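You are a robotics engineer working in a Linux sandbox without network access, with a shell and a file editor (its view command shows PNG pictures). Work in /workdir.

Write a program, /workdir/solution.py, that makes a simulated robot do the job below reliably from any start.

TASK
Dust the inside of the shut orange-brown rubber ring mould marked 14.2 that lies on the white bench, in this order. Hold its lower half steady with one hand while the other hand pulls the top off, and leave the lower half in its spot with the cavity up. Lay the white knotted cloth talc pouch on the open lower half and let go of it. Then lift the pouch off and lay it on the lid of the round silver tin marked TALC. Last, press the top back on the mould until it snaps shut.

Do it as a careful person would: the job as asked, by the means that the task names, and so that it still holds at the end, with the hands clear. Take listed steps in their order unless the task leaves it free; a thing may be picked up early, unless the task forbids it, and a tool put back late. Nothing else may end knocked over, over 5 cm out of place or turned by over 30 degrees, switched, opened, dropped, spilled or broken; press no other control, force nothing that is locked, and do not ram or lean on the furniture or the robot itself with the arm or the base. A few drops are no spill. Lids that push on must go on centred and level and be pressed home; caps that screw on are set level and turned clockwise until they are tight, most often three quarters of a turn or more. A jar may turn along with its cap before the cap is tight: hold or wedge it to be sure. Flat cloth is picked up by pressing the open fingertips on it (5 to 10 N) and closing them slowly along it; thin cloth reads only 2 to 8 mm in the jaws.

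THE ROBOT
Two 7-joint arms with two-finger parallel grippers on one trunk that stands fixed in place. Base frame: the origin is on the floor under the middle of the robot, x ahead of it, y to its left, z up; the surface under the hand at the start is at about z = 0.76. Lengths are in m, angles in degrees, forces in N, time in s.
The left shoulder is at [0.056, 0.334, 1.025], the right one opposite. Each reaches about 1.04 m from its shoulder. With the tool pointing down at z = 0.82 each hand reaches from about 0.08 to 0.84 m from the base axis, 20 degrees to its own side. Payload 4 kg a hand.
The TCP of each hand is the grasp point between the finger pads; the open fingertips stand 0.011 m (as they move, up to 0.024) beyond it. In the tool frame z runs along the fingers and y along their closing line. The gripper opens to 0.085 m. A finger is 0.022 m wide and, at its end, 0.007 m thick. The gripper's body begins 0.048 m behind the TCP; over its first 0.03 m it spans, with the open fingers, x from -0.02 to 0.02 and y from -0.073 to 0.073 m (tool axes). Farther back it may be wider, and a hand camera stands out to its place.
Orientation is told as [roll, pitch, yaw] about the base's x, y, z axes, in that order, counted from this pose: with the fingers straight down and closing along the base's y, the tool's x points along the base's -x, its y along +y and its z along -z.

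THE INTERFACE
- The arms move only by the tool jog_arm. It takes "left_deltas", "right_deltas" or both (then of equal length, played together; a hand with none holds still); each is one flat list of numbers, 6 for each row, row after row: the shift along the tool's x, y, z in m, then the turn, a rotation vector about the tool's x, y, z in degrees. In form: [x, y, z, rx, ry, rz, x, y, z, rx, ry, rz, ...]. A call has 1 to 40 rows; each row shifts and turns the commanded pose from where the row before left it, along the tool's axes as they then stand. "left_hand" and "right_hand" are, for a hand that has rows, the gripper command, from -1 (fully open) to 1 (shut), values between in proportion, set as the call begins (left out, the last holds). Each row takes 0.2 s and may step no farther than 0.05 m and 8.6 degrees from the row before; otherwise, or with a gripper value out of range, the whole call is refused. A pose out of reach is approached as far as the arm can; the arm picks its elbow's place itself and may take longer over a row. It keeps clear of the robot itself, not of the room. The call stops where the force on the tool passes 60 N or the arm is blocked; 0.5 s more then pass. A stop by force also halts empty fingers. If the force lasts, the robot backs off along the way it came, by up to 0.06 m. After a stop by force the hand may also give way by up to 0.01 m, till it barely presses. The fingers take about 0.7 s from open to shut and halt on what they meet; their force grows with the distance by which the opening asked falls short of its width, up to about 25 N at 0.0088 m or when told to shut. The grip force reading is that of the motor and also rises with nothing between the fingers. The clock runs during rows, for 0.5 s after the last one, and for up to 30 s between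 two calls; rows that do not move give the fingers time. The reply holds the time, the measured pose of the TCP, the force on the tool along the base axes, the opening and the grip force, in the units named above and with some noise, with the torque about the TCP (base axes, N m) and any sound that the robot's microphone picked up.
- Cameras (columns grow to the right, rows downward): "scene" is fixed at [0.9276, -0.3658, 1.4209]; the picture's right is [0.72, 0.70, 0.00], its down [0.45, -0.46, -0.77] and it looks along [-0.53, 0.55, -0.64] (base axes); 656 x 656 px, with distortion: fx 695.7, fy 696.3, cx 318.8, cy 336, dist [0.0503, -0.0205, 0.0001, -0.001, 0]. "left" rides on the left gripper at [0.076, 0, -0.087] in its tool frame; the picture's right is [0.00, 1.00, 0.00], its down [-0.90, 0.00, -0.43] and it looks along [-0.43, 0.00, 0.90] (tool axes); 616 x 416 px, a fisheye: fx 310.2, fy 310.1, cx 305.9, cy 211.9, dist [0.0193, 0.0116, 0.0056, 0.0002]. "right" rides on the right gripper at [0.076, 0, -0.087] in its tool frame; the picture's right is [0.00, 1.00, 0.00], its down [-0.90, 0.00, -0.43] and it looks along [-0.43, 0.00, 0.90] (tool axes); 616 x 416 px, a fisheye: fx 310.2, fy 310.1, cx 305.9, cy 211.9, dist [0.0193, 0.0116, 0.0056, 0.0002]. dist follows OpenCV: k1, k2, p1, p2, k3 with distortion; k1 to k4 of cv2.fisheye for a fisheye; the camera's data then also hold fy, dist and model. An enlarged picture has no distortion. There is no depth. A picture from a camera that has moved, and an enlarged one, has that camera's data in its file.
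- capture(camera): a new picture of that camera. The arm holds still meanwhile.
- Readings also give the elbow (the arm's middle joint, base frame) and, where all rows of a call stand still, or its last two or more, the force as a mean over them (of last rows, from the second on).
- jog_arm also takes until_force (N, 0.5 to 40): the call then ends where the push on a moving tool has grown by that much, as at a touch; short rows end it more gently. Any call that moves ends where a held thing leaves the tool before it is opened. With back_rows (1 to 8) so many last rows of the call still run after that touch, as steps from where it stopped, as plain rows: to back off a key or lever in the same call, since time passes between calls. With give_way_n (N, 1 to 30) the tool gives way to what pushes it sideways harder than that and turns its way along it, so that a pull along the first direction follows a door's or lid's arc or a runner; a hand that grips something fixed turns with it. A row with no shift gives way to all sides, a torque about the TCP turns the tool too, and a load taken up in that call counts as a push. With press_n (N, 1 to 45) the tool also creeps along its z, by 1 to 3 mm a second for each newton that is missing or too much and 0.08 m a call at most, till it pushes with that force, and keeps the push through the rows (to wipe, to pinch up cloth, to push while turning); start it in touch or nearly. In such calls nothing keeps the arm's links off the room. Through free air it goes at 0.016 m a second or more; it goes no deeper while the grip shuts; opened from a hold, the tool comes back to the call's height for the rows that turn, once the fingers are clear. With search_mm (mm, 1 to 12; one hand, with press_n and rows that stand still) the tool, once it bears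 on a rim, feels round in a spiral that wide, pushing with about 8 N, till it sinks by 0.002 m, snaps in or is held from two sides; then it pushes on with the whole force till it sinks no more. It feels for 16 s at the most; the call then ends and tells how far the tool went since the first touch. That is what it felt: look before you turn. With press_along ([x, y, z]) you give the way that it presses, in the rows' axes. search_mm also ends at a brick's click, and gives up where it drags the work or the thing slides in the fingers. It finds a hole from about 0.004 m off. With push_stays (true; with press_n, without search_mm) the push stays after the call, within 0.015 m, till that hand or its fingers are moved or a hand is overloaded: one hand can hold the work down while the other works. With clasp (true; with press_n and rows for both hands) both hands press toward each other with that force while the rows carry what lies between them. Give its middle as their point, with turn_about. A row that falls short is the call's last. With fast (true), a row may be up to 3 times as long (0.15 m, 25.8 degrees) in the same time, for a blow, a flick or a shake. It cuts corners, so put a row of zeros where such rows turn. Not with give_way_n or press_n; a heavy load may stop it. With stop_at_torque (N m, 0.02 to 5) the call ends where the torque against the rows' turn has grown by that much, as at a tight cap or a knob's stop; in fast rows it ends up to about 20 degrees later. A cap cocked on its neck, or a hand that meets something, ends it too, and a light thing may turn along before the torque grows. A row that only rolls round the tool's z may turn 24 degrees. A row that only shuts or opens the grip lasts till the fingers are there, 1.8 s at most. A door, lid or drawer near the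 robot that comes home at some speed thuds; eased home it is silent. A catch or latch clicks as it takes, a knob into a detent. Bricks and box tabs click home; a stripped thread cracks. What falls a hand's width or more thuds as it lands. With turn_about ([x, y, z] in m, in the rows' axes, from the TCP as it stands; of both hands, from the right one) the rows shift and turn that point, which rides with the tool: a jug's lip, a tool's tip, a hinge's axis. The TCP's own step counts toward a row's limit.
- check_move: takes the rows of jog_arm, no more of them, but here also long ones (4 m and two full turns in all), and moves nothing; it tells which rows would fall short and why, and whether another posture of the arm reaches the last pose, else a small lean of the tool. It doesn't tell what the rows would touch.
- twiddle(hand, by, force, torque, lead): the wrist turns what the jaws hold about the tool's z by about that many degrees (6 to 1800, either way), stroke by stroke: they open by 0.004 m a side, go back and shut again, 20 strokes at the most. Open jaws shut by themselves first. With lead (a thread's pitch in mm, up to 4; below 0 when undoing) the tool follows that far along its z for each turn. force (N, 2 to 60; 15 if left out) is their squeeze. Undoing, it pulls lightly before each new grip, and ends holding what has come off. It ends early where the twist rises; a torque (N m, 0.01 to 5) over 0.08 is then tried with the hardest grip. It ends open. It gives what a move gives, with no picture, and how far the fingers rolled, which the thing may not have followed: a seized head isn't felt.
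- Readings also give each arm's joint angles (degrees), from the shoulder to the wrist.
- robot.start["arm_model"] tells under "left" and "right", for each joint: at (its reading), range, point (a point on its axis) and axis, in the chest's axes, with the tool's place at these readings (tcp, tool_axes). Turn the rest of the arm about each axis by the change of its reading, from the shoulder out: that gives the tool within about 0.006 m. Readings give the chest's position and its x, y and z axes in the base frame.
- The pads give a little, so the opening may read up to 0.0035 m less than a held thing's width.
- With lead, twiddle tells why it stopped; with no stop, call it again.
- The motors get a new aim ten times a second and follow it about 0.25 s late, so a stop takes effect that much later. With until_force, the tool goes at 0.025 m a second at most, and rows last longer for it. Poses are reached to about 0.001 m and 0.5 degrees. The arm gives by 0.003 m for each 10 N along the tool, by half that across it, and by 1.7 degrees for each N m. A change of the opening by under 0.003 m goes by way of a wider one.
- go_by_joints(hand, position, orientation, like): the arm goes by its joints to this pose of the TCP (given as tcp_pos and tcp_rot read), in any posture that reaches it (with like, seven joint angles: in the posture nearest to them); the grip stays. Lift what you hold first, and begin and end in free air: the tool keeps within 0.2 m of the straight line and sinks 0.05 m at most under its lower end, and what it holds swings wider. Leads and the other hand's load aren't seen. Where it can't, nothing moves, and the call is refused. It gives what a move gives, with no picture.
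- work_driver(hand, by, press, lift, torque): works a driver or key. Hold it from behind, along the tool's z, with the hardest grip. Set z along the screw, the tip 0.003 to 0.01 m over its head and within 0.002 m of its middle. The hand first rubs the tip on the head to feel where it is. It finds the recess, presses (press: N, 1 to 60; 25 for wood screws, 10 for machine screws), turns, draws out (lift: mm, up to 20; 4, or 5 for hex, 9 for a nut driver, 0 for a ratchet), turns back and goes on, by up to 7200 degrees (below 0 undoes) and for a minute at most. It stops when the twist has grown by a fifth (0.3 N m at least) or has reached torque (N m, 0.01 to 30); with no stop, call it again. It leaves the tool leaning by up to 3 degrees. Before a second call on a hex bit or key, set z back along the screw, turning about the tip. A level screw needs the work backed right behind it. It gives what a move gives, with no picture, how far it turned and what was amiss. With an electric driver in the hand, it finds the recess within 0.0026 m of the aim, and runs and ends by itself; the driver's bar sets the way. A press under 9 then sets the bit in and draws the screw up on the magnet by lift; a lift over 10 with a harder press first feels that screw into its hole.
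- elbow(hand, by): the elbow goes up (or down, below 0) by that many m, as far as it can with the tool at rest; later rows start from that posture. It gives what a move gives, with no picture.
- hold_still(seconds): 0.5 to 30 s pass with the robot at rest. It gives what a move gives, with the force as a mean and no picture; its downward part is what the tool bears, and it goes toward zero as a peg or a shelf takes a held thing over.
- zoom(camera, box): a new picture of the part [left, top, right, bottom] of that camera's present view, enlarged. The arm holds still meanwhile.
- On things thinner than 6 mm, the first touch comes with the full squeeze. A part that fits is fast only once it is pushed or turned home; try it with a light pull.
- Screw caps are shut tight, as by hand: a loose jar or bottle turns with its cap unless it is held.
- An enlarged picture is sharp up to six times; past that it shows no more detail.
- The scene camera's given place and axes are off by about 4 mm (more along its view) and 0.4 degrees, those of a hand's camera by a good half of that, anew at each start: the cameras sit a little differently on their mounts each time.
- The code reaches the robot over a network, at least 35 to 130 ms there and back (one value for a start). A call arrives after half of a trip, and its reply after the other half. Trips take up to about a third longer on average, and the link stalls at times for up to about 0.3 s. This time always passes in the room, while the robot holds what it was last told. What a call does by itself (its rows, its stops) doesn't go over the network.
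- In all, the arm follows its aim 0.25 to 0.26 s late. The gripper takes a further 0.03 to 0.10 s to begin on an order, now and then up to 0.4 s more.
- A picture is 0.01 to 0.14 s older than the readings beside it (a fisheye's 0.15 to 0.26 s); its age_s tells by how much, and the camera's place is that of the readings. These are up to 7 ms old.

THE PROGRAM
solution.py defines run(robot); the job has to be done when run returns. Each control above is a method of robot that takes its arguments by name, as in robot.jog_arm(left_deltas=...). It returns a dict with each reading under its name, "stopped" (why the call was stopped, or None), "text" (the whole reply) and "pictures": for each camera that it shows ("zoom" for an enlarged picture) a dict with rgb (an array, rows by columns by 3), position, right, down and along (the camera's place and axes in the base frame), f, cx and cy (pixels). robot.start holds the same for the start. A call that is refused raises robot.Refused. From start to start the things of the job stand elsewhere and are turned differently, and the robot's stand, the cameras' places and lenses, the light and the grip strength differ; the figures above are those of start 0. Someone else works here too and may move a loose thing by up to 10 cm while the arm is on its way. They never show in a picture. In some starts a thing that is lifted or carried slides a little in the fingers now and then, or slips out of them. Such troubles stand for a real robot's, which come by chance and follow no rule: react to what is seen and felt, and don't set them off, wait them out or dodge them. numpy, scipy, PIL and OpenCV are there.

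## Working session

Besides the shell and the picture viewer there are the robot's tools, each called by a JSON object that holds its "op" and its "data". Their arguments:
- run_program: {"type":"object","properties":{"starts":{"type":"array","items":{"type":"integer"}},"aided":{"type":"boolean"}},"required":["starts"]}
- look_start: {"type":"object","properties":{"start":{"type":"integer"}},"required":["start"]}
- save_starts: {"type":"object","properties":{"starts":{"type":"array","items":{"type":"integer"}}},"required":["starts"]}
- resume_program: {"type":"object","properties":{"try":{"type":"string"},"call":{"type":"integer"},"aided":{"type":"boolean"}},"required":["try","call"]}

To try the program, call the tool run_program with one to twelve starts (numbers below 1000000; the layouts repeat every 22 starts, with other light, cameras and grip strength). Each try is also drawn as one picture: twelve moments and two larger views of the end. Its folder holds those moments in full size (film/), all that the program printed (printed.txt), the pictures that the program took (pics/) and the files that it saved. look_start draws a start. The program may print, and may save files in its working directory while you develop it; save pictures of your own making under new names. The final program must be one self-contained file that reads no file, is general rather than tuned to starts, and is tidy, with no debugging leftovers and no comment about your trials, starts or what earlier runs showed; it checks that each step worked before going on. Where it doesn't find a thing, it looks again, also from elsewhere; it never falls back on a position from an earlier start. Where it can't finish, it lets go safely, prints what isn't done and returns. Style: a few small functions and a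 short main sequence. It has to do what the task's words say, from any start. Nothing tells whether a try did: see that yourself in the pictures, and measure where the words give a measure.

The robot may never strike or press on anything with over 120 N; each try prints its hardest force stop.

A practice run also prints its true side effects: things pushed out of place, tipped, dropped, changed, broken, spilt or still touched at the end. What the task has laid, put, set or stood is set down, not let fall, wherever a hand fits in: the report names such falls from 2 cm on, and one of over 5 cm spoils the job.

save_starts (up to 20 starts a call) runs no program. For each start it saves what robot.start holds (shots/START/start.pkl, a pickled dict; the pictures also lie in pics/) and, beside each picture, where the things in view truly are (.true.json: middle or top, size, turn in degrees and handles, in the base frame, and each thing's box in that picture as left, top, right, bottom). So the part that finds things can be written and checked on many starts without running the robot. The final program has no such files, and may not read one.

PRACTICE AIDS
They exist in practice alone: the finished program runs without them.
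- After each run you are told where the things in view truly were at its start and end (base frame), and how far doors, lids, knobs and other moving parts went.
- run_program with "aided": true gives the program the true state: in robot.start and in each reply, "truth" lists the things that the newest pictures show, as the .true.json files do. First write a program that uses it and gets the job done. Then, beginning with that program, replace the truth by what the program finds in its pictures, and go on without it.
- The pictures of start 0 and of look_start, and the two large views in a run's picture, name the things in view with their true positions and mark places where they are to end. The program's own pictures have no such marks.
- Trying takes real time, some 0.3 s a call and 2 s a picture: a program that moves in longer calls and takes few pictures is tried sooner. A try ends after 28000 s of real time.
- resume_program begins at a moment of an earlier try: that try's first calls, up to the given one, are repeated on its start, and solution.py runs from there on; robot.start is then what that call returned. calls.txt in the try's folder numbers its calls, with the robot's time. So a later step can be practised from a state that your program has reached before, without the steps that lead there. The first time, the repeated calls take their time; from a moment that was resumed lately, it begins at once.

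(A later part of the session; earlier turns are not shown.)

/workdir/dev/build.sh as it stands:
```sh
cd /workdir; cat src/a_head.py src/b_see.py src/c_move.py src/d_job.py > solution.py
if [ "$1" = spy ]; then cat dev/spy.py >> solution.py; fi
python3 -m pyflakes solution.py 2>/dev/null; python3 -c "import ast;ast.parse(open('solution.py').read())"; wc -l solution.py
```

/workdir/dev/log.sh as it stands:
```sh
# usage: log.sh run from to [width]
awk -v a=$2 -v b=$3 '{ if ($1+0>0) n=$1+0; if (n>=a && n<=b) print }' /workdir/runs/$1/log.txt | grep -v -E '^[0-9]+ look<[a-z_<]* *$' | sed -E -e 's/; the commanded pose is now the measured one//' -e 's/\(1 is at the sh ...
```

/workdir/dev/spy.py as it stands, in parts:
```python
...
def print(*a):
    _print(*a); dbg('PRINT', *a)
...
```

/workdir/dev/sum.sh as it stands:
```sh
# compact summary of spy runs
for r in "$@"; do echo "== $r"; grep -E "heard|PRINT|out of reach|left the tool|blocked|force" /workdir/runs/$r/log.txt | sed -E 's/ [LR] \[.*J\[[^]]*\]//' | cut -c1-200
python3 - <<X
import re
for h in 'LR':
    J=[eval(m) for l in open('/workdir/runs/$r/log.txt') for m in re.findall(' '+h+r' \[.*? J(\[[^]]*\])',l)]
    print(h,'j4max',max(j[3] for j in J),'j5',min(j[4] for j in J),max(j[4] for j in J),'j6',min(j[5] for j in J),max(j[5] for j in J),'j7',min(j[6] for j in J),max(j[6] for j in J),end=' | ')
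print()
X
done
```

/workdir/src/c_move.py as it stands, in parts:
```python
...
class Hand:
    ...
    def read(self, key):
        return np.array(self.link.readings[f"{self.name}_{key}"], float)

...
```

{"op": "run_program", "data": {"starts": [8], "aided": true}}

```text
start 8: the program ran to its end; ended at 52 s after 36 calls; force stops 0; side effects: talc pouch was let fall 4 cm into its place; picture: runs/025_start8/film.png
truly, at the start (base frame, m): ring mould middle [0.52, -0.1, 0.77], turned -90.0 degrees; talc pouch middle [0.555, 0.306, 0.778]; talc tin lid middle [0.745, 0.1, 0.778], turned -90.0 degrees; mould top middle [0.52, -0.1, 0.786], turned -90.0 degrees; power switch middle [0.695, 0.372, 0.964], turned to 90.0 degrees (shut 0.0, open 90.0); fan key middle [0.767, 0.431, 0.989], slid to -0.0 (shut 0.0, open 0.002); wax ring middle [0.741, -0.06, 0.767], turned -104.0 degrees; bench scale tare button middle [0.734, -0.325, 0.779], slid to -0.0 (shut 0.0, open 0.002); steel ring tray middle [0.75, -0.07, 0.768], turned -88.0 degrees; wax ring middle [0.746, -0.019, 0.767], turned -82.0 degrees; back key middle [0.786, 0.453, 0.989], slid to -0.0 (shut 0.0, open 0.002); stop key middle [0.806, 0.475, 0.989], slid to -0.0 (shut 0.0, open 0.002); temp minus key middle [0.802, 0.479, 0.963], slid to -0.0 (shut 0.0, open 0.002); bench scale middle [0.82, -0.27, 0.769], turned -90.0 degrees; talc tin middle [0.745, 0.1, 0.771], turned -90.0 degrees; rubber stamp middle [0.74, -0.44, 0.796], turned -84.0 degrees
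truly, at the end (base frame, m): ring mould middle [0.52, -0.1, 0.77], turned -90.0 degrees; talc pouch middle [0.568, 0.309, 0.778]; talc tin lid middle [0.745, 0.1, 0.778], turned -90.0 degrees; power switch middle [0.695, 0.372, 0.964], turned to 90.0 degrees (shut 0.0, open 90.0); zero key middle [0.743, 0.413, 0.963], slid to -0.0 (shut 0.0, open 0.002); time minus key middle [0.762, 0.435, 0.963], slid to -0.0 (shut 0.0, open 0.002); third program key middle [0.778, 0.461, 0.936], slid to -0.0 (shut 0.0, open 0.002); time plus key middle [0.782, 0.457, 0.963], slid to -0.0 (shut 0.0, open 0.002); talc tin middle [0.745, 0.1, 0.771], turned -90.0 degrees; second program key middle [0.798, 0.483, 0.936], slid to -0.0 (shut 0.0, open 0.002); temp minus key middle [0.802, 0.479, 0.963], slid to -0.0 (shut 0.0, open 0.002); first program key middle [0.817, 0.505, 0.936], slid to -0.0 (shut 0.0, open 0.002); rubber stamp middle [0.74, -0.44, 0.796], turned -84.0 degrees; ink pad middle [0.77, -0.58, 0.768], turned -90.0 degrees; wax ring middle [0.746, -0.019, 0.767], turned -82.0 degrees; bench scale tare button middle [0.734, -0.325, 0.779], slid to -0.0 (shut 0.0, open 0.002)
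truly, parts that move: power switch turns from 0 (shut) to 90 (open) degrees: 90 at the start, 90 to 90 on the way, 90 at the end; fan key slides from 0 (shut) to 2 (open) mm: -0 at the start, -0 to -0 on the way, -0 at the end; bench scale tare button slides from 0 (shut) to 2 (open) mm: -0 at the start, -0 to -0 on the way, -0 at the end; back key slides from 0 (shut) to 2 (open) mm: -0 at the start, -0 to -0 on the way, -0 at the end; stop key slides from 0 (shut) to 2 (open) mm: -0 at the start, -0 to -0 on the way, -0 at the end; temp minus key slides from 0 (shut) to 2 (open) mm: -0 at the start, -0 to -0 on the way, -0 at the end; start key slides from 0 (shut) to 2 (open) mm: -0 at the start, -0 to -0 on the way, -0 at the end; temp plus key slides from 0 (shut) to 2 (open) mm: -0 at the start, -0 to -0 on the way, -0 at the end
held (array([0.555, 0.308, 0.837]), None, None) [0.5571 0.3091 0.8581]
dropped (array([0.568, 0.309, 0.778]), None, None)
```

```bash
cd /workdir && ls runs/025_start8/pics | tail -8
```

```text
030_left.json
030_left.png
037_left.json
037_left.png
039_zoom.json
039_zoom.png
043_left.json
043_left.png
```

View /workdir/runs/025_start8/pics/039_zoom.png

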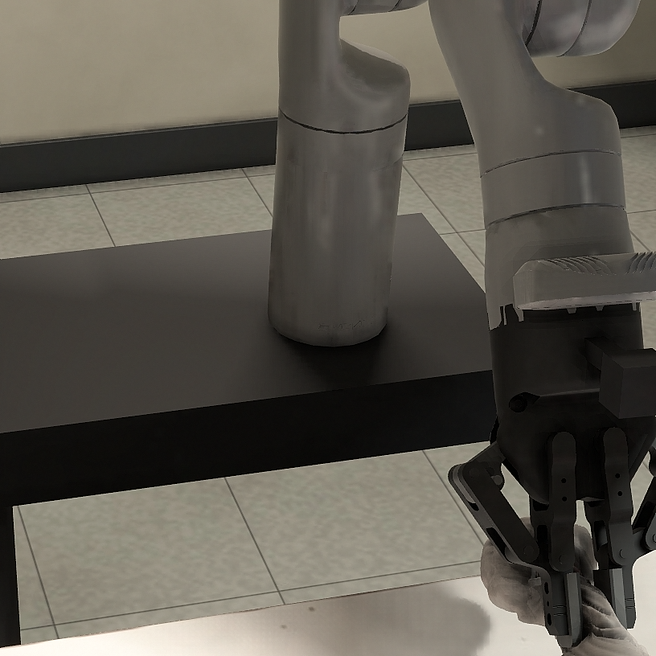

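```bash
cd /workdir && bash dev/build.sh spy && tail -5 solution.py
```

```text
823 solution.py
    global SPY
    SPY = Spy(robot)
    _run(SPY)
def truth_place(k):
    t = SPY.T[k]; return np.array(t['centre']), t.get('yaw'), t.get('tilt')
```

{"op": "run_program", "data": {"starts": [321,1001,1002,1003,1004,1005,1006,1007], "aided": true}}

```text
start 321: the program ran to its end; ended at 191 s after 124 calls; force stops 0; side effects: none; picture: runs/026_start321/film.png
truly, at the start (base frame, m): ring mould middle [0.52, -0.1, 0.77], turned -90.0 degrees; talc pouch middle [0.504, 0.161, 0.778]; talc tin lid middle [0.745, 0.1, 0.778], turned -90.0 degrees; mould top middle [0.52, -0.1, 0.786], turned -90.0 degrees; power switch middle [0.695, 0.372, 0.964], turned to 90.0 degrees (shut 0.0, open 90.0); emergency stop middle [0.705, 0.363, 1.057], slid to 0.0 (shut 0.0, open 0.007); heat key middle [0.747, 0.409, 0.989], slid to -0.0 (shut 0.0, open 0.002); zero key middle [0.743, 0.413, 0.963], slid to -0.0 (shut 0.0, open 0.002); wax ring middle [0.741, -0.06, 0.767], turned -104.0 degrees; fan key middle [0.767, 0.431, 0.989], slid to -0.0 (shut 0.0, open 0.002); time minus key middle [0.762, 0.435, 0.963], slid to -0.0 (shut 0.0, open 0.002); steel ring tray middle [0.75, -0.07, 0.768], turned -88.0 degrees; bench scale tare button middle [0.734, -0.325, 0.779], slid to -0.0 (shut 0.0, open 0.002); wax ring middle [0.746, -0.019, 0.767], turned -82.0 degrees; talc tin middle [0.745, 0.1, 0.771], turned -90.0 degrees; back key middle [0.786, 0.453, 0.989], slid to -0.0 (shut 0.0, open 0.002)
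truly, at the end (base frame, m): ring mould middle [0.52, -0.099, 0.77], turned -89.0 degrees; talc pouch middle [0.753, 0.116, 0.8]; talc tin lid middle [0.745, 0.1, 0.778], turned -90.0 degrees; mould top middle [0.52, -0.099, 0.786], turned -90.0 degrees; wax ring middle [0.741, -0.06, 0.767], turned -104.0 degrees; steel ring tray middle [0.75, -0.07, 0.768], turned -88.0 degrees; wax ring middle [0.746, -0.019, 0.767], turned -82.0 degrees; bench scale tare button middle [0.734, -0.325, 0.779], slid to -0.0 (shut 0.0, open 0.002); bench scale middle [0.82, -0.27, 0.769], turned -90.0 degrees; talc tin middle [0.745, 0.1, 0.771], turned -90.0 degrees; rubber stamp middle [0.74, -0.44, 0.796], turned -84.0 degrees; wax offcut middle [0.852, -0.003, 0.764], turned -50.0 degrees; ring size mandrel middle [0.92, -0.08, 0.837], turned -90.0 degrees; top unit drawer middle [0.677, -0.42, 0.612], slid to -0.0 (shut 0.0, open 0.37)
truly, parts that move: power switch turns from 0 (shut) to 90 (open) degrees: 90 at the start, 90 to 90 on the way, 90 at the end; emergency stop slides from 0 (shut) to 7 (open) mm: 0 at the start, 0 to 0 on the way, 0 at the end; heat key slides from 0 (shut) to 2 (open) mm: -0 at the start, -0 to -0 on the way, -0 at the end; zero key slides from 0 (shut) to 2 (open) mm: -0 at the start, -0 to -0 on the way, -0 at the end; fan key slides from 0 (shut) to 2 (open) mm: -0 at the start, -0 to -0 on the way, -0 at the end; time minus key slides from 0 (shut) to 2 (open) mm: -0 at the start, -0 to -0 on the way, -0 at the end; bench scale tare button slides from 0 (shut) to 2 (open) mm: -0 at the start, -0 to -0 on the way, -0 at the end; back key slides from 0 (shut) to 2 (open) mm: -0 at the start, -0 to -0 on the way, -0 at the end
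Done.

start 1001: the program ran to its end; ended at 201 s after 135 calls; force stops 0; side effects: none; picture: runs/026_start1001/film.png
truly, at the start (base frame, m): ring mould middle [0.57, -0.1, 0.77], turned -90.0 degrees; talc pouch middle [0.633, 0.088, 0.778]; talc tin lid middle [0.795, 0.1, 0.778], turned -90.0 degrees; mould top middle [0.57, -0.1, 0.786], turned -90.0 degrees; emergency stop middle [0.755, 0.363, 1.057], slid to 0.0 (shut 0.0, open 0.007); heat key middle [0.797, 0.409, 0.989], slid to -0.0 (shut 0.0, open 0.002); bench scale tare button middle [0.784, -0.325, 0.779], slid to -0.0 (shut 0.0, open 0.002); zero key middle [0.793, 0.413, 0.963], slid to -0.0 (shut 0.0, open 0.002); wax ring middle [0.791, -0.06, 0.767], turned -104.0 degrees; fan key middle [0.817, 0.431, 0.989], slid to -0.0 (shut 0.0, open 0.002); time minus key middle [0.812, 0.435, 0.963], slid to -0.0 (shut 0.0, open 0.002); talc tin middle [0.795, 0.1, 0.771], turned -90.0 degrees; steel ring tray middle [0.8, -0.07, 0.768], turned -88.0 degrees; wax ring middle [0.796, -0.019, 0.767], turned -82.0 degrees; rubber stamp middle [0.79, -0.44, 0.796], turned -84.0 degrees; back key middle [0.836, 0.453, 0.989], slid to -0.0 (shut 0.0, open 0.002)
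truly, at the end (base frame, m): ring mould middle [0.57, -0.099, 0.77], turned -90.0 degrees; talc pouch middle [0.799, 0.102, 0.801]; talc tin lid middle [0.795, 0.1, 0.778], turned -90.0 degrees; mould top middle [0.57, -0.099, 0.786], turned -90.0 degrees; wax ring middle [0.791, -0.06, 0.767], turned -104.0 degrees; steel ring tray middle [0.8, -0.07, 0.768], turned -88.0 degrees; wax ring middle [0.796, -0.019, 0.767], turned -82.0 degrees; bench scale tare button middle [0.784, -0.325, 0.779], slid to -0.0 (shut 0.0, open 0.002); bench scale middle [0.87, -0.27, 0.769], turned -90.0 degrees; talc tin middle [0.795, 0.1, 0.771], turned -90.0 degrees; rubber stamp middle [0.79, -0.44, 0.796], turned -84.0 degrees; wax offcut middle [0.902, -0.003, 0.764], turned -50.0 degrees; ring size mandrel middle [0.97, -0.08, 0.837], turned -90.0 degrees
truly, parts that move: emergency stop slides from 0 (shut) to 7 (open) mm: 0 at the start, 0 to 0 on the way, 0 at the end; heat key slides from 0 (shut) to 2 (open) mm: -0 at the start, -0 to -0 on the way, -0 at the end; bench scale tare button slides from 0 (shut) to 2 (open) mm: -0 at the start, -0 to -0 on the way, -0 at the end; zero key slides from 0 (shut) to 2 (open) mm: -0 at the start, -0 to -0 on the way, -0 at the end; fan key slides from 0 (shut) to 2 (open) mm: -0 at the start, -0 to -0 on the way, -0 at the end; time minus key slides from 0 (shut) to 2 (open) mm: -0 at the start, -0 to -0 on the way, -0 at the end; back key slides from 0 (shut) to 2 (open) mm: -0 at the start, -0 to -0 on the way, -0 at the end; top unit drawer slides from 0 (shut) to 370 (open) mm: -0 at the start, -0 to -0 on the way, -0 at the end
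shut_mould: the two halves are not both in view
Done.

start 1002: the program ran to its end; ended at 207 s after 135 calls; force stops 0; side effects: none; picture: runs/026_start1002/film.png
truly, at the start (base frame, m): ring mould middle [0.52, -0.15, 0.77], turned -90.0 degrees; talc pouch middle [0.47, 0.16, 0.778]; talc tin lid middle [0.745, 0.05, 0.778], turned -90.0 degrees; mould top middle [0.52, -0.15, 0.786], turned -90.0 degrees; emergency stop middle [0.705, 0.313, 1.057], slid to 0.0 (shut 0.0, open 0.007); bench scale tare button middle [0.734, -0.375, 0.779], slid to -0.0 (shut 0.0, open 0.002); wax ring middle [0.741, -0.11, 0.767], turned -104.0 degrees; steel ring tray middle [0.75, -0.12, 0.768], turned -88.0 degrees; wax ring middle [0.746, -0.069, 0.767], turned -82.0 degrees; heat key middle [0.747, 0.359, 0.989], slid to -0.0 (shut 0.0, open 0.002); zero key middle [0.743, 0.363, 0.963], slid to -0.0 (shut 0.0, open 0.002); bench scale middle [0.82, -0.32, 0.769], turned -90.0 degrees; rubber stamp middle [0.74, -0.49, 0.796], turned -84.0 degrees; fan key middle [0.767, 0.381, 0.989], slid to -0.0 (shut 0.0, open 0.002); time minus key middle [0.762, 0.385, 0.963], slid to -0.0 (shut 0.0, open 0.002); talc tin middle [0.745, 0.05, 0.771], turned -90.0 degrees
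truly, at the end (base frame, m): ring mould middle [0.519, -0.148, 0.77], turned -89.0 degrees; talc pouch middle [0.747, 0.048, 0.801]; talc tin lid middle [0.745, 0.05, 0.778], turned -90.0 degrees; mould top middle [0.519, -0.148, 0.786], turned -89.0 degrees; wax ring middle [0.741, -0.11, 0.767], turned -104.0 degrees; steel ring tray middle [0.75, -0.12, 0.768], turned -88.0 degrees; wax ring middle [0.746, -0.069, 0.767], turned -82.0 degrees; bench scale tare button middle [0.734, -0.375, 0.779], slid to -0.0 (shut 0.0, open 0.002); bench scale middle [0.82, -0.32, 0.769], turned -90.0 degrees; talc tin middle [0.745, 0.05, 0.771], turned -90.0 degrees; rubber stamp middle [0.74, -0.49, 0.796], turned -84.0 degrees; wax offcut middle [0.852, -0.053, 0.764], turned -50.0 degrees; ring size mandrel middle [0.92, -0.13, 0.837], turned -90.0 degrees
truly, parts that move: emergency stop slides from 0 (shut) to 7 (open) mm: 0 at the start, 0 to 0 on the way, 0 at the end; bench scale tare button slides from 0 (shut) to 2 (open) mm: -0 at the start, -0 to -0 on the way, -0 at the end; heat key slides from 0 (shut) to 2 (open) mm: -0 at the start, -0 to -0 on the way, -0 at the end; zero key slides from 0 (shut) to 2 (open) mm: -0 at the start, -0 to -0 on the way, -0 at the end; fan key slides from 0 (shut) to 2 (open) mm: -0 at the start, -0 to -0 on the way, -0 at the end; time minus key slides from 0 (shut) to 2 (open) mm: -0 at the start, -0 to -0 on the way, -0 at the end; top unit drawer slides from 0 (shut) to 370 (open) mm: -0 at the start, -0 to -0 on the way, -0 at the end; second unit drawer slides from 0 (shut) to 370 (open) mm: 0 at the start, 0 to 0 on the way, 0 at the end
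shut_mould: the two halves are not both in view
Done.

start 1003: the program ran to its end; ended at 191 s after 117 calls; force stops 0; side effects: none; picture: runs/026_start1003/film.png
truly, at the start (base frame, m): ring mould middle [0.52, -0.1, 0.77], turned -90.0 degrees; talc pouch middle [0.504, 0.161, 0.778]; talc tin lid middle [0.745, 0.1, 0.778], turned -90.0 degrees; emergency stop middle [0.705, 0.363, 1.057], slid to 0.0 (shut 0.0, open 0.007); power switch middle [0.695, 0.372, 0.964], turned to 90.0 degrees (shut 0.0, open 90.0); mould top middle [0.52, -0.1, 0.786], turned -90.0 degrees; stop key middle [0.806, 0.475, 0.989], slid to -0.0 (shut 0.0, open 0.002); wax ring middle [0.741, -0.06, 0.767], turned -104.0 degrees; talc tin middle [0.745, 0.1, 0.771], turned -90.0 degrees; wax ring middle [0.746, -0.019, 0.767], turned -82.0 degrees; steel ring tray middle [0.75, -0.07, 0.768], turned -88.0 degrees; start key middle [0.826, 0.497, 0.989], slid to -0.0 (shut 0.0, open 0.002); temp plus key middle [0.822, 0.501, 0.963], slid to -0.0 (shut 0.0, open 0.002); bench scale tare button middle [0.734, -0.325, 0.779], slid to -0.0 (shut 0.0, open 0.002)
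truly, at the end (base frame, m): ring mould middle [0.523, -0.099, 0.77], turned -90.0 degrees; talc pouch middle [0.747, 0.113, 0.801]; talc tin lid middle [0.745, 0.1, 0.778], turned -90.0 degrees; mould top middle [0.523, -0.099, 0.786], turned -90.0 degrees; wax ring middle [0.741, -0.06, 0.767], turned -104.0 degrees; steel ring tray middle [0.75, -0.07, 0.768], turned -88.0 degrees; wax ring middle [0.746, -0.019, 0.767], turned -82.0 degrees; bench scale tare button middle [0.734, -0.325, 0.779], slid to -0.0 (shut 0.0, open 0.002); bench scale middle [0.82, -0.27, 0.769], turned -90.0 degrees; talc tin middle [0.745, 0.1, 0.771], turned -90.0 degrees; rubber stamp middle [0.74, -0.44, 0.796], turned -84.0 degrees; wax offcut middle [0.852, -0.003, 0.764], turned -50.0 degrees; ring size mandrel middle [0.92, -0.08, 0.837], turned -90.0 degrees
truly, parts that move: emergency stop slides from 0 (shut) to 7 (open) mm: 0 at the start, 0 to 0 on the way, 0 at the end; power switch turns from 0 (shut) to 90 (open) degrees: 90 at the start, 90 to 90 on the way, 90 at the end; stop key slides from 0 (shut) to 2 (open) mm: -0 at the start, -0 to -0 on the way, -0 at the end; start key slides from 0 (shut) to 2 (open) mm: -0 at the start, -0 to -0 on the way, -0 at the end; temp plus key slides from 0 (shut) to 2 (open) mm: -0 at the start, -0 to -0 on the way, -0 at the end; bench scale tare button slides from 0 (shut) to 2 (open) mm: -0 at the start, -0 to -0 on the way, -0 at the end; second unit drawer slides from 0 (shut) to 370 (open) mm: 0 at the start, 0 to 0 on the way, 0 at the end
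Done.

start 1004: the program ran to its end; ended at 242 s after 164 calls; force stops 0; side effects: none; picture: runs/026_start1004/film.png
truly, at the start (base frame, m): ring mould middle [0.57, -0.15, 0.77], turned -90.0 degrees; talc pouch middle [0.623, 0.269, 0.778]; talc tin lid middle [0.795, 0.05, 0.778], turned -90.0 degrees; mould top middle [0.57, -0.15, 0.786], turned -90.0 degrees; emergency stop middle [0.755, 0.313, 1.057], slid to 0.0 (shut 0.0, open 0.007); power switch middle [0.745, 0.322, 0.964], turned to 90.0 degrees (shut 0.0, open 90.0); heat key middle [0.797, 0.36, 0.989], slid to -0.0 (shut 0.0, open 0.002); zero key middle [0.793, 0.363, 0.963], slid to -0.0 (shut 0.0, open 0.002); wax ring middle [0.791, -0.11, 0.767], turned -104.0 degrees
truly, at the end (base frame, m): ring mould middle [0.572, -0.148, 0.77], turned -89.0 degrees; talc pouch middle [0.81, 0.059, 0.8]; talc tin lid middle [0.795, 0.05, 0.778], turned -90.0 degrees; mould top middle [0.572, -0.148, 0.786], turned -90.0 degrees; wax ring middle [0.791, -0.11, 0.767], turned -104.0 degrees; steel ring tray middle [0.8, -0.12, 0.768], turned -88.0 degrees; wax ring middle [0.796, -0.069, 0.767], turned -82.0 degrees; bench scale tare button middle [0.784, -0.375, 0.779], slid to -0.0 (shut 0.0, open 0.002); power switch middle [0.745, 0.322, 0.964], turned to 90.0 degrees (shut 0.0, open 90.0); emergency stop middle [0.755, 0.313, 1.057], slid to 0.0 (shut 0.0, open 0.007); bench scale middle [0.87, -0.32, 0.769], turned -90.0 degrees; talc tin middle [0.795, 0.05, 0.771], turned -90.0 degrees; rubber stamp middle [0.79, -0.49, 0.796], turned -84.0 degrees; wax offcut middle [0.902, -0.053, 0.764], turned -50.0 degrees; ring size mandrel middle [0.97, -0.13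, 0.837], turned -90.0 degrees
truly, parts that move: emergency stop slides from 0 (shut) to 7 (open) mm: 0 at the start, 0 to 0 on the way, 0 at the end; power switch turns from 0 (shut) to 90 (open) degrees: 90 at the start, 90 to 90 on the way, 90 at the end; heat key slides from 0 (shut) to 2 (open) mm: -0 at the start, -0 to -0 on the way, -0 at the end; zero key slides from 0 (shut) to 2 (open) mm: -0 at the start, -0 to -0 on the way, -0 at the end; bench scale tare button slides from 0 (shut) to 2 (open) mm: -0 at the start, -0 to -0 on the way, -0 at the end; top unit drawer slides from 0 (shut) to 370 (open) mm: -0 at the start, -0 to -0 on the way, -0 at the end; second unit drawer slides from 0 (shut) to 370 (open) mm: 0 at the start, 0 to 0 on the way, 0 at the end; third program key slides from 0 (shut) to 2 (open) mm: -0 at the start, -0 to -0 on the way, -0 at the end
shut_mould: the right hand was stopped in row 6 (right hand): the held thing left the tool; the commanded pose is now the measured one
Done.

start 1005: the program ran to its end; ended at 177 s after 120 calls; force stops 0; side effects: none; picture: runs/026_start1005/film.png
truly, at the start (base frame, m): ring mould middle [0.47, -0.05, 0.77], turned -90.0 degrees; talc pouch middle [0.534, 0.034, 0.778]; talc tin lid middle [0.695, 0.15, 0.778], turned -90.0 degrees; power switch middle [0.645, 0.422, 0.964], turned to 90.0 degrees (shut 0.0, open 90.0); mould top middle [0.47, -0.05, 0.786], turned -90.0 degrees; bench scale tare button middle [0.684, -0.275, 0.779], slid to -0.0 (shut 0.0, open 0.002); rubber stamp middle [0.69, -0.39, 0.796], turned -84.0 degrees; talc tin middle [0.695, 0.15, 0.771], turned -90.0 degrees; bench scale middle [0.77, -0.22, 0.769], turned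 -90.0 degrees; wax ring middle [0.691, -0.01, 0.767], turned -104.0 degrees; steel ring tray middle [0.7, -0.02, 0.768], turned -88.0 degrees; wax ring middle [0.696, 0.031, 0.767], turned -82.0 degrees; ink pad middle [0.72, -0.53, 0.768], turned -90.0 degrees; scrap wax tub middle [0.85, 0.16, 0.787], turned -95.0 degrees; wax offcut middle [0.802, 0.047, 0.764], turned -50.0 degrees
truly, at the end (base frame, m): ring mould middle [0.47, -0.049, 0.77], turned -90.0 degrees; talc pouch middle [0.7, 0.161, 0.801]; talc tin lid middle [0.695, 0.15, 0.778], turned -90.0 degrees; mould top middle [0.47, -0.049, 0.786], turned -89.0 degrees; wax ring middle [0.691, -0.01, 0.767], turned -104.0 degrees; steel ring tray middle [0.7, -0.02, 0.768], turned -88.0 degrees; wax ring middle [0.696, 0.031, 0.767], turned -82.0 degrees; bench scale tare button middle [0.684, -0.275, 0.779], slid to -0.0 (shut 0.0, open 0.002); bench scale middle [0.77, -0.22, 0.769], turned -90.0 degrees; talc tin middle [0.695, 0.15, 0.771], turned -90.0 degrees; rubber stamp middle [0.69, -0.39, 0.796], turned -84.0 degrees; wax offcut middle [0.802, 0.047, 0.764], turned -50.0 degrees; ring size mandrel middle [0.87, -0.03, 0.837], turned -90.0 degrees
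truly, parts that move: power switch turns from 0 (shut) to 90 (open) degrees: 90 at the start, 90 to 90 on the way, 90 at the end; bench scale tare button slides from 0 (shut) to 2 (open) mm: -0 at the start, -0 to -0 on the way, -0 at the end
Done.

start 1006: the program ran to its end; ended at 187 s after 121 calls; force stops 0; side effects: none; picture: runs/026_start1006/film.png
truly, at the start (base frame, m): ring mould middle [0.57, -0.1, 0.77], turned -90.0 degrees; talc pouch middle [0.622, 0.218, 0.778]; talc tin lid middle [0.795, 0.1, 0.778], turned -90.0 degrees; emergency stop middle [0.755, 0.363, 1.057], slid to 0.0 (shut 0.0, open 0.007); mould top middle [0.57, -0.1, 0.786], turned -90.0 degrees; power switch middle [0.745, 0.372, 0.964], turned to 90.0 degrees (shut 0.0, open 90.0); heat key middle [0.797, 0.409, 0.989], slid to -0.0 (shut 0.0, open 0.002); fan key middle [0.817, 0.431, 0.989], slid to -0.0 (shut 0.0, open 0.002); back key middle [0.836, 0.453, 0.989], slid to -0.0 (shut 0.0, open 0.002); time plus key middle [0.832, 0.457, 0.963], slid to -0.0 (shut 0.0, open 0.002); talc tin middle [0.795, 0.1, 0.771], turned -90.0 degrees; stop key middle [0.856, 0.475, 0.989], slid to -0.0 (shut 0.0, open 0.002); temp minus key middle [0.852, 0.479, 0.963], slid to -0.0 (shut 0.0, open 0.002)
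truly, at the end (base frame, m): ring mould middle [0.57, -0.098, 0.77], turned -89.0 degrees; talc pouch middle [0.798, 0.098, 0.801]; talc tin lid middle [0.795, 0.1, 0.778], turned -90.0 degrees; mould top middle [0.57, -0.098, 0.786], turned -90.0 degrees; wax ring middle [0.791, -0.06, 0.767], turned -104.0 degrees; steel ring tray middle [0.8, -0.07, 0.768], turned -88.0 degrees; wax ring middle [0.796, -0.019, 0.767], turned -82.0 degrees; bench scale tare button middle [0.784, -0.325, 0.779], slid to -0.0 (shut 0.0, open 0.002); bench scale middle [0.87, -0.27, 0.769], turned -90.0 degrees; talc tin middle [0.795, 0.1, 0.771], turned -90.0 degrees; rubber stamp middle [0.79, -0.44, 0.796], turned -84.0 degrees; wax offcut middle [0.902, -0.003, 0.764], turned -50.0 degrees; ring size mandrel middle [0.97, -0.08, 0.837], turned -90.0 degrees
truly, parts that move: emergency stop slides from 0 (shut) to 7 (open) mm: 0 at the start, 0 to 0 on the way, 0 at the end; power switch turns from 0 (shut) to 90 (open) degrees: 90 at the start, 90 to 90 on the way, 90 at the end; heat key slides from 0 (shut) to 2 (open) mm: -0 at the start, -0 to -0 on the way, -0 at the end; fan key slides from 0 (shut) to 2 (open) mm: -0 at the start, -0 to -0 on the way, -0 at the end; back key slides from 0 (shut) to 2 (open) mm: -0 at the start, -0 to -0 on the way, -0 at the end; time plus key slides from 0 (shut) to 2 (open) mm: -0 at the start, -0 to -0 on the way, -0 at the end; stop key slides from 0 (shut) to 2 (open) mm: -0 at the start, -0 to -0 on the way, -0 at the end; temp minus key slides from 0 (shut) to 2 (open) mm: -0 at the start, -0 to -0 on the way, -0 at the end
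Done.

start 1007: the program ran to its end; ended at 212 s after 136 calls; force stops 0; side effects: none; picture: runs/026_start1007/film.png
truly, at the start (base frame, m): ring mould middle [0.52, -0.05, 0.77], turned -90.0 degrees; talc pouch middle [0.6, 0.117, 0.778]; talc tin lid middle [0.745, 0.15, 0.778], turned -90.0 degrees; mould top middle [0.52, -0.05, 0.786], turned -90.0 degrees; power switch middle [0.695, 0.422, 0.964], turned to 90.0 degrees (shut 0.0, open 90.0); emergency stop middle [0.705, 0.413, 1.057], slid to 0.0 (shut 0.0, open 0.007); bench scale tare button middle [0.734, -0.275, 0.779], slid to -0.0 (shut 0.0, open 0.002); heat key middle [0.747, 0.459, 0.989], slid to -0.0 (shut 0.0, open 0.002); zero key middle [0.743, 0.463, 0.963], slid to -0.0 (shut 0.0, open 0.002); wax ring middle [0.741, -0.01, 0.767], turned -104.0 degrees; steel ring tray middle [0.75, -0.02, 0.768], turned -88.0 degrees; wax ring middle [0.746, 0.031, 0.767], turned -82.0 degrees; fan key middle [0.767, 0.481, 0.989], slid to -0.0 (shut 0.0, open 0.002); time minus key middle [0.762, 0.485, 0.963], slid to -0.0 (shut 0.0, open 0.002); talc tin middle [0.745, 0.15, 0.771], turned -90.0 degrees; bench scale middle [0.82, -0.22, 0.769], turned -90.0 degrees
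truly, at the end (base frame, m): ring mould middle [0.521, -0.047, 0.77], turned -90.0 degrees; talc pouch middle [0.746, 0.15, 0.801]; talc tin lid middle [0.745, 0.15, 0.778], turned -90.0 degrees; mould top middle [0.521, -0.047, 0.786], turned -91.0 degrees; wax ring middle [0.741, -0.01, 0.767], turned -104.0 degrees; steel ring tray middle [0.75, -0.02, 0.768], turned -88.0 degrees; wax ring middle [0.746, 0.031, 0.767], turned -82.0 degrees; bench scale tare button middle [0.734, -0.275, 0.779], slid to -0.0 (shut 0.0, open 0.002); bench scale middle [0.82, -0.22, 0.769], turned -90.0 degrees; talc tin middle [0.745, 0.15, 0.771], turned -90.0 degrees; rubber stamp middle [0.74, -0.39, 0.796], turned -84.0 degrees; wax offcut middle [0.852, 0.047, 0.764], turned -50.0 degrees; ring size mandrel middle [0.92, -0.03, 0.837], turned -90.0 degrees
truly, parts that move: power switch turns from 0 (shut) to 90 (open) degrees: 90 at the start, 90 to 90 on the way, 90 at the end; emergency stop slides from 0 (shut) to 7 (open) mm: 0 at the start, 0 to 0 on the way, 0 at the end; bench scale tare button slides from 0 (shut) to 2 (open) mm: -0 at the start, -0 to -0 on the way, -0 at the end; heat key slides from 0 (shut) to 2 (open) mm: -0 at the start, -0 to -0 on the way, -0 at the end; zero key slides from 0 (shut) to 2 (open) mm: -0 at the start, -0 to -0 on the way, -0 at the end; fan key slides from 0 (shut) to 2 (open) mm: -0 at the start, -0 to -0 on the way, -0 at the end; time minus key slides from 0 (shut) to 2 (open) mm: -0 at the start, -0 to -0 on the way, -0 at the end; second unit drawer slides from 0 (shut) to 370 (open) mm: 0 at the start, 0 to 0 on the way, 0 at the end
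Done.
```

```bash
cd /workdir && bash dev/sum.sh 026_start321 026_start100{1,2,3,4,5,6,7} | cut -c1-170; for s in 1001 1002; do grep -B7 -A3 "PRINT shut" runs/026_start$s/log.txt | sed -E -e 's/ J\[[^]]*\]//' | cut -c1-200; done
```

```text
== 026_start321
26 shift<pull_top_off<open_mould t42.5 ['heard: pop']  top=[0.521, -0.101, 0.79, -91.0, 5]
120 shut_mould<run<run t187.0 ['heard: snap']  top=[0.52, -0.099, 0.786, -90.0, 0]
PRINT Done.
L j4max 128 j5 -35 32 j6 22 83 j7 -126 -37 | R j4max 100 j5 -7 43 j6 32 70 j7 -23 135 | 
== 026_start1001
29 shift<pull_top_off<open_mould t44.0 ['heard: pop']  top=[0.57, -0.1, 0.79, -90.0, 0]
110 shift<shut_mould<run t172.5 ['stopped in row 2 (right hand): the held thing left the tool; the commanded pose is now the measured one']  top=[0.572, -0.211, 0.769, -9
PRINT shut_mould: the two halves are not both in view
130 shift<touch_down<shut_mould t194.9 ['heard: snap', 'TOUCH'] 
PRINT Done.
L j4max 121 j5 -35 23 j6 19 70 j7 -118 -29 | R j4max 90 j5 -3 42 j6 38 75 j7 -24 137 | 
== 026_start1002
27 shift<pull_top_off<open_mould t44.4 ['heard: pop']  top=[0.519, -0.151, 0.789, -90.0, 0]
PRINT shut_mould: the two halves are not both in view
131 shut_mould<run<run t202.7 ['heard: snap']  low=[0.519, -0.148, 0.77, -89.0, 0]
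PRINT Done.
L j4max 127 j5 -44 29 j6 25 69 j7 -121 -26 | R j4max 101 j5 0 48 j6 39 74 j7 -23 134 | 
== 026_start1003
25 shift<pull_top_off<open_mould t42.6 ['heard: pop']  top=[0.521, -0.102, 0.795, -90.0, 0]
112 shift<touch_down<shut_mould t183.9 ['heard: snap', 'TOUCH']  low=[0.522, -0.1, 0.771, -90.0, 0] top=[0.523, -0.1, 0.787, -90.0, 1]
PRINT Done.
L j4max 129 j5 -43 29 j6 22 83 j7 -120 -30 | R j4max 100 j5 -11 42 j6 32 70 j7 -19 137 | 
== 026_start1004
27 shift<pull_top_off<open_mould t43.1 ['heard: pop']  top=[0.569, -0.15, 0.79, -90.0, 1]
116 move<shut_mould<run t183.7 ['stopped in row 6 (right hand): the held thing left the tool; the commanded pose is now the measured one']  low=[0.572, -0.148, 0.77, -89.
PRINT shut_mould: the right hand was stopped in row 6 (right hand): the held thing left the tool; the commanded pose is now the measured one
160 shut_mould<run<run t237.3 ['heard: snap']  top=[0.573, -0.147, 0.786, -90.0, 0]
PRINT Done.
L j4max 127 j5 -31 26 j6 8 82 j7 -127 -23 | R j4max 101 j5 -9 36 j6 44 76 j7 -14 145 | 
== 026_start1005
27 shift<pull_top_off<open_mould t41.8 ['heard: pop']  top=[0.47, -0.05, 0.791, -90.0, 0]
116 shut_mould<run<run t173.3 ['heard: snap']  low=[0.471, -0.048, 0.77, -90.0, 0] top=[0.471, -0.048, 0.786, -89.0, 0]
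PRINT Done.
L j4max 138 j5 -33 39 j6 3 52 j7 -114 -36 | R j4max 112 j5 -1 53 j6 22 72 j7 -36 128 | 
== 026_start1006
25 grip<pull_top_off<open_mould t40.2 ['heard: pop'] 
117 shut_mould<run<run t182.8 ['heard: snap'] 
PRINT Done.
L j4max 124 j5 -33 26 j6 11 70 j7 -120 -27 | R j4max 89 j5 -11 38 j6 39 72 j7 -16 143 | 
== 026_start1007
30 grip<pull_top_off<open_mould t48.1 ['heard: pop'] 
132 shut_mould<run<run t207.4 ['heard: snap']  top=[0.521, -0.047, 0.786, -91.0, 0]
PRINT Done.
L j4max 132 j5 -30 32 j6 14 100 j7 -124 -35 | R j4max 102 j5 -11 42 j6 26 70 j7 -24 137 | 
106 move<settle<grip_top t167.8 R [0.5722, -0.2108, 0.7811] [0.5, 0.3, -91.0] F[0.3, -0.2, -0.1] w0.0848 g0.1  
107 grip<grip_half<grip_top t168.8 R [0.5722, -0.2107, 0.7811] [0.5, 0.3, -91.0] F[0.0, -0.7, 0.0] w0.0708 g0.1  
108 grip<grip_half<grip_top t169.6 R [0.5721, -0.2107, 0.7812] [0.5, 0.3, -91.0] F[-0.2, -0.9, 0.6] w0.0678 g6.7  
109 grip<grip_half<grip_top t170.6 R [0.5721, -0.2107, 0.7814] [0.5, 0.3, -91.0] F[-0.1, -0.4, 0.2] w0.0678 g33.4  
110 shift<shut_mould<run t172.5 R [0.5716, -0.2113, 0.8117] [0.1, 0.4, -90.9] F[0.0, 0.7, 0.3] w0.0589 g0.0 ['stopped in row 2 (right hand): the held thing left the tool; the commanded pose is now the
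111 move<shut_mould<run t174.1 R [0.5713, -0.1653, 0.8112] [0.0, -0.1, -90.5] F[-1.3, -0.8, -0.7] w0.0589 g0.2  
112 look<aim_top<g  
PRINT shut_mould: the two halves are not both in view
113 grip<let_go<run t175.4 R [0.5712, -0.1652, 0.8112] [0.0, -0.1, -90.5] F[0.5, 0.2, 0.3] w0.0846 g0.1  
114 shift<let_go<run t176.6 R [0.572, -0.1652, 0.8572] [0.1, -0.1, -90.5] F[-0.2, -0.2, -0.5] w0.0846 g0.1  
115 move<rise<let_go t177.6 R [0.5712, -0.1651, 0.8896] [0.0, 0.2, -90.0] F[-0.6, 1.3, -0.5] w0.0846 g0.0  
103 move<settle<grip_top t171.2 R [0.5187, -0.2593, 0.781] [0.1, 0.0, -90.0] F[0.9, 0.1, -0.3] w0.085 g0.1  
104 grip<grip_half<grip_top t172.2 R [0.5187, -0.2592, 0.781] [0.1, 0.0, -90.0] F[0.2, -0.2, 1.0] w0.0709 g0.1  
105 grip<grip_half<grip_top t173.2 R [0.5189, -0.2593, 0.7811] [0.1, 0.0, -90.0] F[0.4, -0.7, 1.0] w0.0678 g5.3  
106 grip<grip_half<grip_top t174.2 R [0.518, -0.2586, 0.7811] [0.1, 0.0, -90.0] F[-0.4, -0.5, 1.2] w0.0678 g26.2   top=[0.518, -0.258, 0.769, -90.0, 0]
107 shift<shut_mould<run t175.2 R [0.5172, -0.2591, 0.8122] [0.1, 0.0, -90.0] F[0.3, 0.2, -1.1] w0.0678 g26.0   top=[0.517, -0.259, 0.8, -90.0, 0]
108 move<shut_mould<run t176.7 R [0.5215, -0.214, 0.8123] [0.1, 0.0, -90.0] F[0.0, 0.2, 0.4] w0.0575 g0.2   top=[0.521, -0.226, 0.769, -90.0, 0]
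109 look<aim_top<g  
PRINT shut_mould: the two halves are not both in view
110 grip<let_go<run t177.8 R [0.5222, -0.214, 0.8124] [-0.1, 0.2, -90.0] F[-0.5, 0.2, -0.3] w0.0852 g0.1  
111 shift<let_go<run t179.0 R [0.5223, -0.2141, 0.8583] [-0.1, 0.2, -90.0] F[0.6, -0.4, -0.3] w0.0852 g0.1  
112 move<rise<let_go t180.0 R [0.5217, -0.2134, 0.887] [-0.1, -0.1, -89.9] F[-0.9, 0.8, 0.9] w0.0852 g0.0  
```

```bash
cd /workdir && cat > dev/moved.py <<'X'
import re,sys,glob,numpy as np
for d in sorted(glob.glob('runs/'+sys.argv[1]+'*')):
    try: L=open(d+'/log.txt').read().split('\n')
    except: continue
    out=[]
    for key,stop in (('pouch','grip<pick_pouch'),('tin','@@'),('low','grip<')):
        P=[]
        for l in L:
            if stop in l: break
            for m in re.findall(key+r'=(\[[^]]*\])',l): P.append(eval(m)[:2])
        out.append(f'{key} {1000*np.ptp(np.array(P),axis=0).max():.0f}' if P else key+' -')
    print(d,*out)
X
python3 dev/moved.py 02; head -3 runs/026_start1007/log.txt | cut -c1-250; cat dev/spy.py | sed -n 8,13p
```

```text
runs/020_start15 pouch - tin - low -
runs/020_start19 pouch - tin - low -
runs/020_start23 pouch - tin - low -
runs/020_start27 pouch - tin - low -
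runs/020_start39 pouch - tin - low -
runs/020_start8 pouch - tin - low -
runs/021_start104 pouch - tin - low -
runs/021_start19 pouch - tin - low -
runs/021_start210 pouch - tin - low -
runs/021_start321 pouch - tin - low -
runs/021_start430 pouch - tin - low -
runs/021_start545 pouch - tin - low -
runs/022_start321 pouch - tin - low -
runs/023_start8 pouch - tin - low -
runs/024_start8 pouch - tin - low -
runs/025_start8 pouch - tin - low -
runs/026_start1001 pouch - tin - low -
runs/026_start1002 pouch - tin - low -
runs/026_start1003 pouch - tin - low -
runs/026_start1004 pouch - tin - low -
runs/026_start1005 pouch - tin - low -
runs/026_start1006 pouch - tin - low -
runs/026_start1007 pouch - tin - low -
runs/026_start321 pouch - tin - low -
1 move<survey_mould<open_mould t1.6 R [0.5357, -0.1007, 0.8997] [-0.1, 0.0, 0.0] F[0.2, 0.6, 0.1] w0.0853 g0.1 J[8, 41, -32, 81, 23, 64, 137]  
2 look<survey_mould<open_mould  
   > find_shut_mould (0.5226 -0.0500 yaw -0.1 h 0.0311 t 0.0)
_NAMES = {'ring mould': 'low', 'mould top': 'top', 'talc pouch': 'pouch', 'talc tin lid': 'tin'}
class Spy:
    def __init__(s, r):
        s.r = r; s.start = r.start; s.Refused = r.Refused; s.T = {}; s.n = 0; s.last = {}; s.pics = []
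        s.note(r.start)
    def note(s, rep):
```

```bash
cd /workdir && bash dev/log.sh 026_start1007 18 36 200 | sed -E -e 's/ J\[[^]]*\]//'; bash dev/log.sh 026_start1006 18 30 200 | sed -E -e 's/ J\[[^]]*\]//'
```

```text
18 move<settle t34.7 R [0.5202, -0.0861, 0.7783] [0.5, 60.0, -89.4] F[-0.6, -1.1, -0.2] w0.0853 g0.1  
19 move<settle t35.8 R [0.5202, -0.086, 0.7783] [-0.3, 59.7, -90.1] F[0.2, -0.3, -0.6] w0.0853 g0.1  
20 move<settle t36.8 R [0.5221, -0.0864, 0.7795] [0.0, 60.4, -89.9] F[0.1, 0.1, 0.0] w0.0853 g0.1  
21 move<settle t38.6 L [0.5192, -0.0421, 0.799] [0.0, -17.9, -90.1] F[0.4, -0.1, -0.1] w0.0855 g0.1  
22 move<settle t39.6 L [0.5199, -0.0428, 0.8002] [0.0, -17.9, -90.1] F[-0.6, 0.2, -0.1] w0.0855 g0.0  
23 move<settle t40.6 L [0.5212, -0.0429, 0.8] [-0.5, -18.2, -89.5] F[0.7, 0.6, 0.0] w0.0855 g0.0  
24 move<settle t41.7 L [0.5207, -0.042, 0.8009] [0.3, -18.3, -90.2] F[0.5, -0.2, 0.9] w0.0855 g0.1  
25 move<settle t42.7 L [0.5205, -0.0424, 0.7999] [0.0, -17.9, -90.1] F[0.2, -1.0, -0.3] w0.0855 g0.0  
26 grip<grip_half t43.7 L [0.5199, -0.0428, 0.7999] [0.0, -17.9, -90.1] F[0.5, -0.3, -0.4] w0.0711 g0.0  
27 grip<grip_half t45.0 L [0.5199, -0.0428, 0.8] [0.0, -17.9, -90.1] F[0.1, -0.2, 0.0] w0.0681 g4.5  
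28 grip<grip_half t46.0 L [0.5199, -0.0427, 0.8001] [0.0, -17.9, -90.1] F[-0.1, 0.4, -0.5] w0.0681 g27.9  
29 grip<pull_top_off t47.1 R [0.5217, -0.0863, 0.7794] [-0.1, 60.4, -89.9] F[-1.1, 0.2, -0.1] w0.0713 g1.0  
30 grip<pull_top_off t48.1 R [0.5208, -0.0865, 0.7795] [-0.3, 60.4, -89.9] F[-2.9, -0.4, -0.2] w0.0681 g4.3 ['heard: pop'] 
31 shift<pull_top_off t49.6 L [0.5203, -0.0425, 0.804] [0.2, -17.6, -89.9] F[3.5, 1.5, -3.7] w0.0681 g27.7   top=[0.52, -0.05, 0.79, -90.0, 0]
32 move<pull_top_off t51.8 L [0.5202, -0.0442, 0.8249] [-0.3, -18.2, -89.9] F[0.1, -0.5, -0.1] w0.0681 g27.8   top=[0.52, -0.052, 0.811, -90.0, 0]
33 shift<touch_down t53.1 R [0.5212, -0.086, 0.7805] [-0.2, 60.6, -89.8] F[-1.1, -0.3, -0.2] w0.0681 g4.9 ['TOUCH'] 
34 grip<let_go t54.1 R [0.5218, -0.0863, 0.781] [-0.1, 60.6, -90.3] F[-0.3, 0.0, 0.1] w0.085 g0.1  
35 shift<let_go t55.4 R [0.5225, -0.1196, 0.8057] [-0.1, 60.6, -90.3] F[0.7, 0.3, -0.5] w0.085 g0.1  
36 move<rise t56.8 R [0.5197, -0.1211, 0.8909] [-0.2, 59.6, -90.0] F[-0.2, -0.5, 0.0] w0.085 g0.1  
18 move<settle t33.2 L [0.5702, -0.0928, 0.8006] [0.1, -18.0, -89.9] F[0.5, 0.6, -0.2] w0.0852 g0.1  
19 move<settle t34.2 L [0.5701, -0.0925, 0.7993] [0.0, -18.0, -89.9] F[-0.1, -0.8, -0.1] w0.0852 g0.1  
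20 move<settle t35.1 L [0.5696, -0.0917, 0.8004] [0.1, -18.0, -89.9] F[0.3, -0.5, -0.3] w0.0852 g0.1  
21 grip<grip_half t36.1 L [0.5697, -0.0917, 0.8003] [0.1, -18.0, -89.9] F[0.4, -0.1, 0.1] w0.0712 g0.1  
22 grip<grip_half t37.3 L [0.5701, -0.0916, 0.8005] [0.1, -18.0, -89.9] F[-0.4, -0.7, -0.1] w0.068 g9.7  
23 grip<grip_half t38.2 L [0.5701, -0.0916, 0.8006] [0.1, -18.0, -89.9] F[0.5, -0.1, -0.1] w0.068 g33.2  
24 grip<pull_top_off t39.2 R [0.5704, -0.1356, 0.779] [0.4, 60.5, -89.6] F[-0.1, 0.5, -1.3] w0.0714 g0.2  
25 grip<pull_top_off t40.2 R [0.5701, -0.1357, 0.7791] [0.3, 60.5, -89.6] F[-0.8, -0.1, 0.0] w0.0682 g6.3 ['heard: pop'] 
26 shift<pull_top_off t42.3 L [0.5701, -0.091, 0.8059] [0.2, -18.1, -89.8] F[1.8, -1.0, 0.9] w0.068 g33.5   top=[0.57, -0.1, 0.791, -90.0, 0]
27 move<pull_top_off t45.0 L [0.5693, -0.0923, 0.8223] [0.1, -18.0, -89.9] F[0.3, 0.0, 0.0] w0.068 g33.8   top=[0.569, -0.101, 0.808, -90.0, 0]
28 grip<let_go t46.0 R [0.5701, -0.1357, 0.7789] [0.3, 60.5, -89.5] F[-0.3, 0.7, -0.3] w0.085 g0.1  
29 shift<let_go t47.2 R [0.5687, -0.1704, 0.8031] [0.4, 60.5, -89.5] F[0.0, 0.4, -0.9] w0.085 g0.0  
30 move<rise t48.5 R [0.5703, -0.1691, 0.8902] [-0.1, 59.8, -89.9] F[-0.6, -0.3, 0.2] w0.085 g0.1  
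```

```bash
cd /workdir && for d in runs/0[01]* runs/02[0-6]*; do [ -f $d/log.txt ] || continue; l=$(grep -m1 "heard: pop" $d/log.txt | sed -E -e 's/ J\[[^]]*\]//' | cut -c1-150); [ -n "$l" ] && echo "$(basename $d) $l"; done | awk '{print $1,$2,$3,$5,$(NF-8),$(NF-7),$(NF-6)}' | sed -E 's/<open_mould//' | cut -c1-70 | column -c 220
```

```text
bash: column: command not found
```

```bash
cd /workdir && ls dev; ls runs | head -50 | tr '\n' ' '; awk '/^def pull_top_off/,/^def grip_top/' runs/020_start8/solution.py | head -40
```

```text
build.sh
collect.py
data.py
e1.py
e2.py
e3.py
e4.py
e5.py
e6.py
exp.sh
last.sh
last_spy.py
lib.py
log.sh
mont.py
moved.py
panel.py
spy.py
st.py
sub.py
sum.sh
t1.py
t2.py
t3.py
t4.py
t5.py
t6.py
t7.py
t8.py
tab.py
vis.py
003_start2 004_start2 005_start2 006_start2 007_start2 008_start2 009_start2 010_start1 010_start4 011_start1 011_start11 011_start14 011_start15 011_start18 011_start19 011_start7 011_start9 012_start0 012_start1 013_start0 013_start1 014_start14 014_start2 014_start3 014_start4 014_start7 014_start9 015_start9 016_start3 017_start3 018_start3 019_start3 020_start15 020_start19 020_start23 020_start27 020_start39 020_start8 021_start104 021_start19 021_start210 021_start321 021_start430 021_start545 022_start321 023_start8 024_start8 025_start8 026_start1001 026_start1002 def pull_top_off(job):
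    """The right hand grips the lower half's ends from the side, the left the top's from above, and pulls."""
    left, right = job.left, job.right
    measure_shut_mould(job)
    middle, yaw, side = job.lower.xy, job.lower.yaw, np.append(job.side(), 0)
    hold = grip_point(middle - 0.0215 * job.side(), 0.001, 60, yaw - 90, LENGTH)
    pull = grip_point(middle + 0.002 * job.side(), HALF + 0.003, -18, yaw + 270, LENGTH)
    right.move(hold - 0.05 * side + 0.05 * UP, 60, yaw - 90)
    left.move(pull + 0.06 * side + 0.12 * UP, -18, yaw + 270)
    right.move(hold - 0.03 * side + 0.006 * UP)
    left.move(pull + 0.012 * side + 0.04 * UP)
    right.creep(hold + 0.002 * UP)
    left.creep(pull)
    _, top = find_halves(right.look())
    check(top and gap(top.xy, middle) < 0.004, "the mould is no longer where it was")
    right.settle(hold)
    left.settle(pull)
    left.grip(LENGTH + 0.003, LENGTH - 0.002, 0)
    right.grip(LENGTH + 0.003)
    for squeeze in (0.0015, 0.005):  # the pads reach past the parting line, so they squeeze no harder than they must
        right.grip(LENGTH - squeeze)
        check(holds_half(left) and right.width > LENGTH - 0.001, "the hands missed the mould")
        left.shift(0.006 * UP, 0.0016)
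        if not job.link.shut:
            break
    left.move(pull + 0.022 * UP, step=0.003)
    check(holds_half(left) and right.width > LENGTH - 0.001, "the top did not come off")
    right.let_go()
    job.park(right)
    left.move(pull + 0.011 * UP)
    lay_top_aside(job, left)


def grip_top(job, lowest):
```

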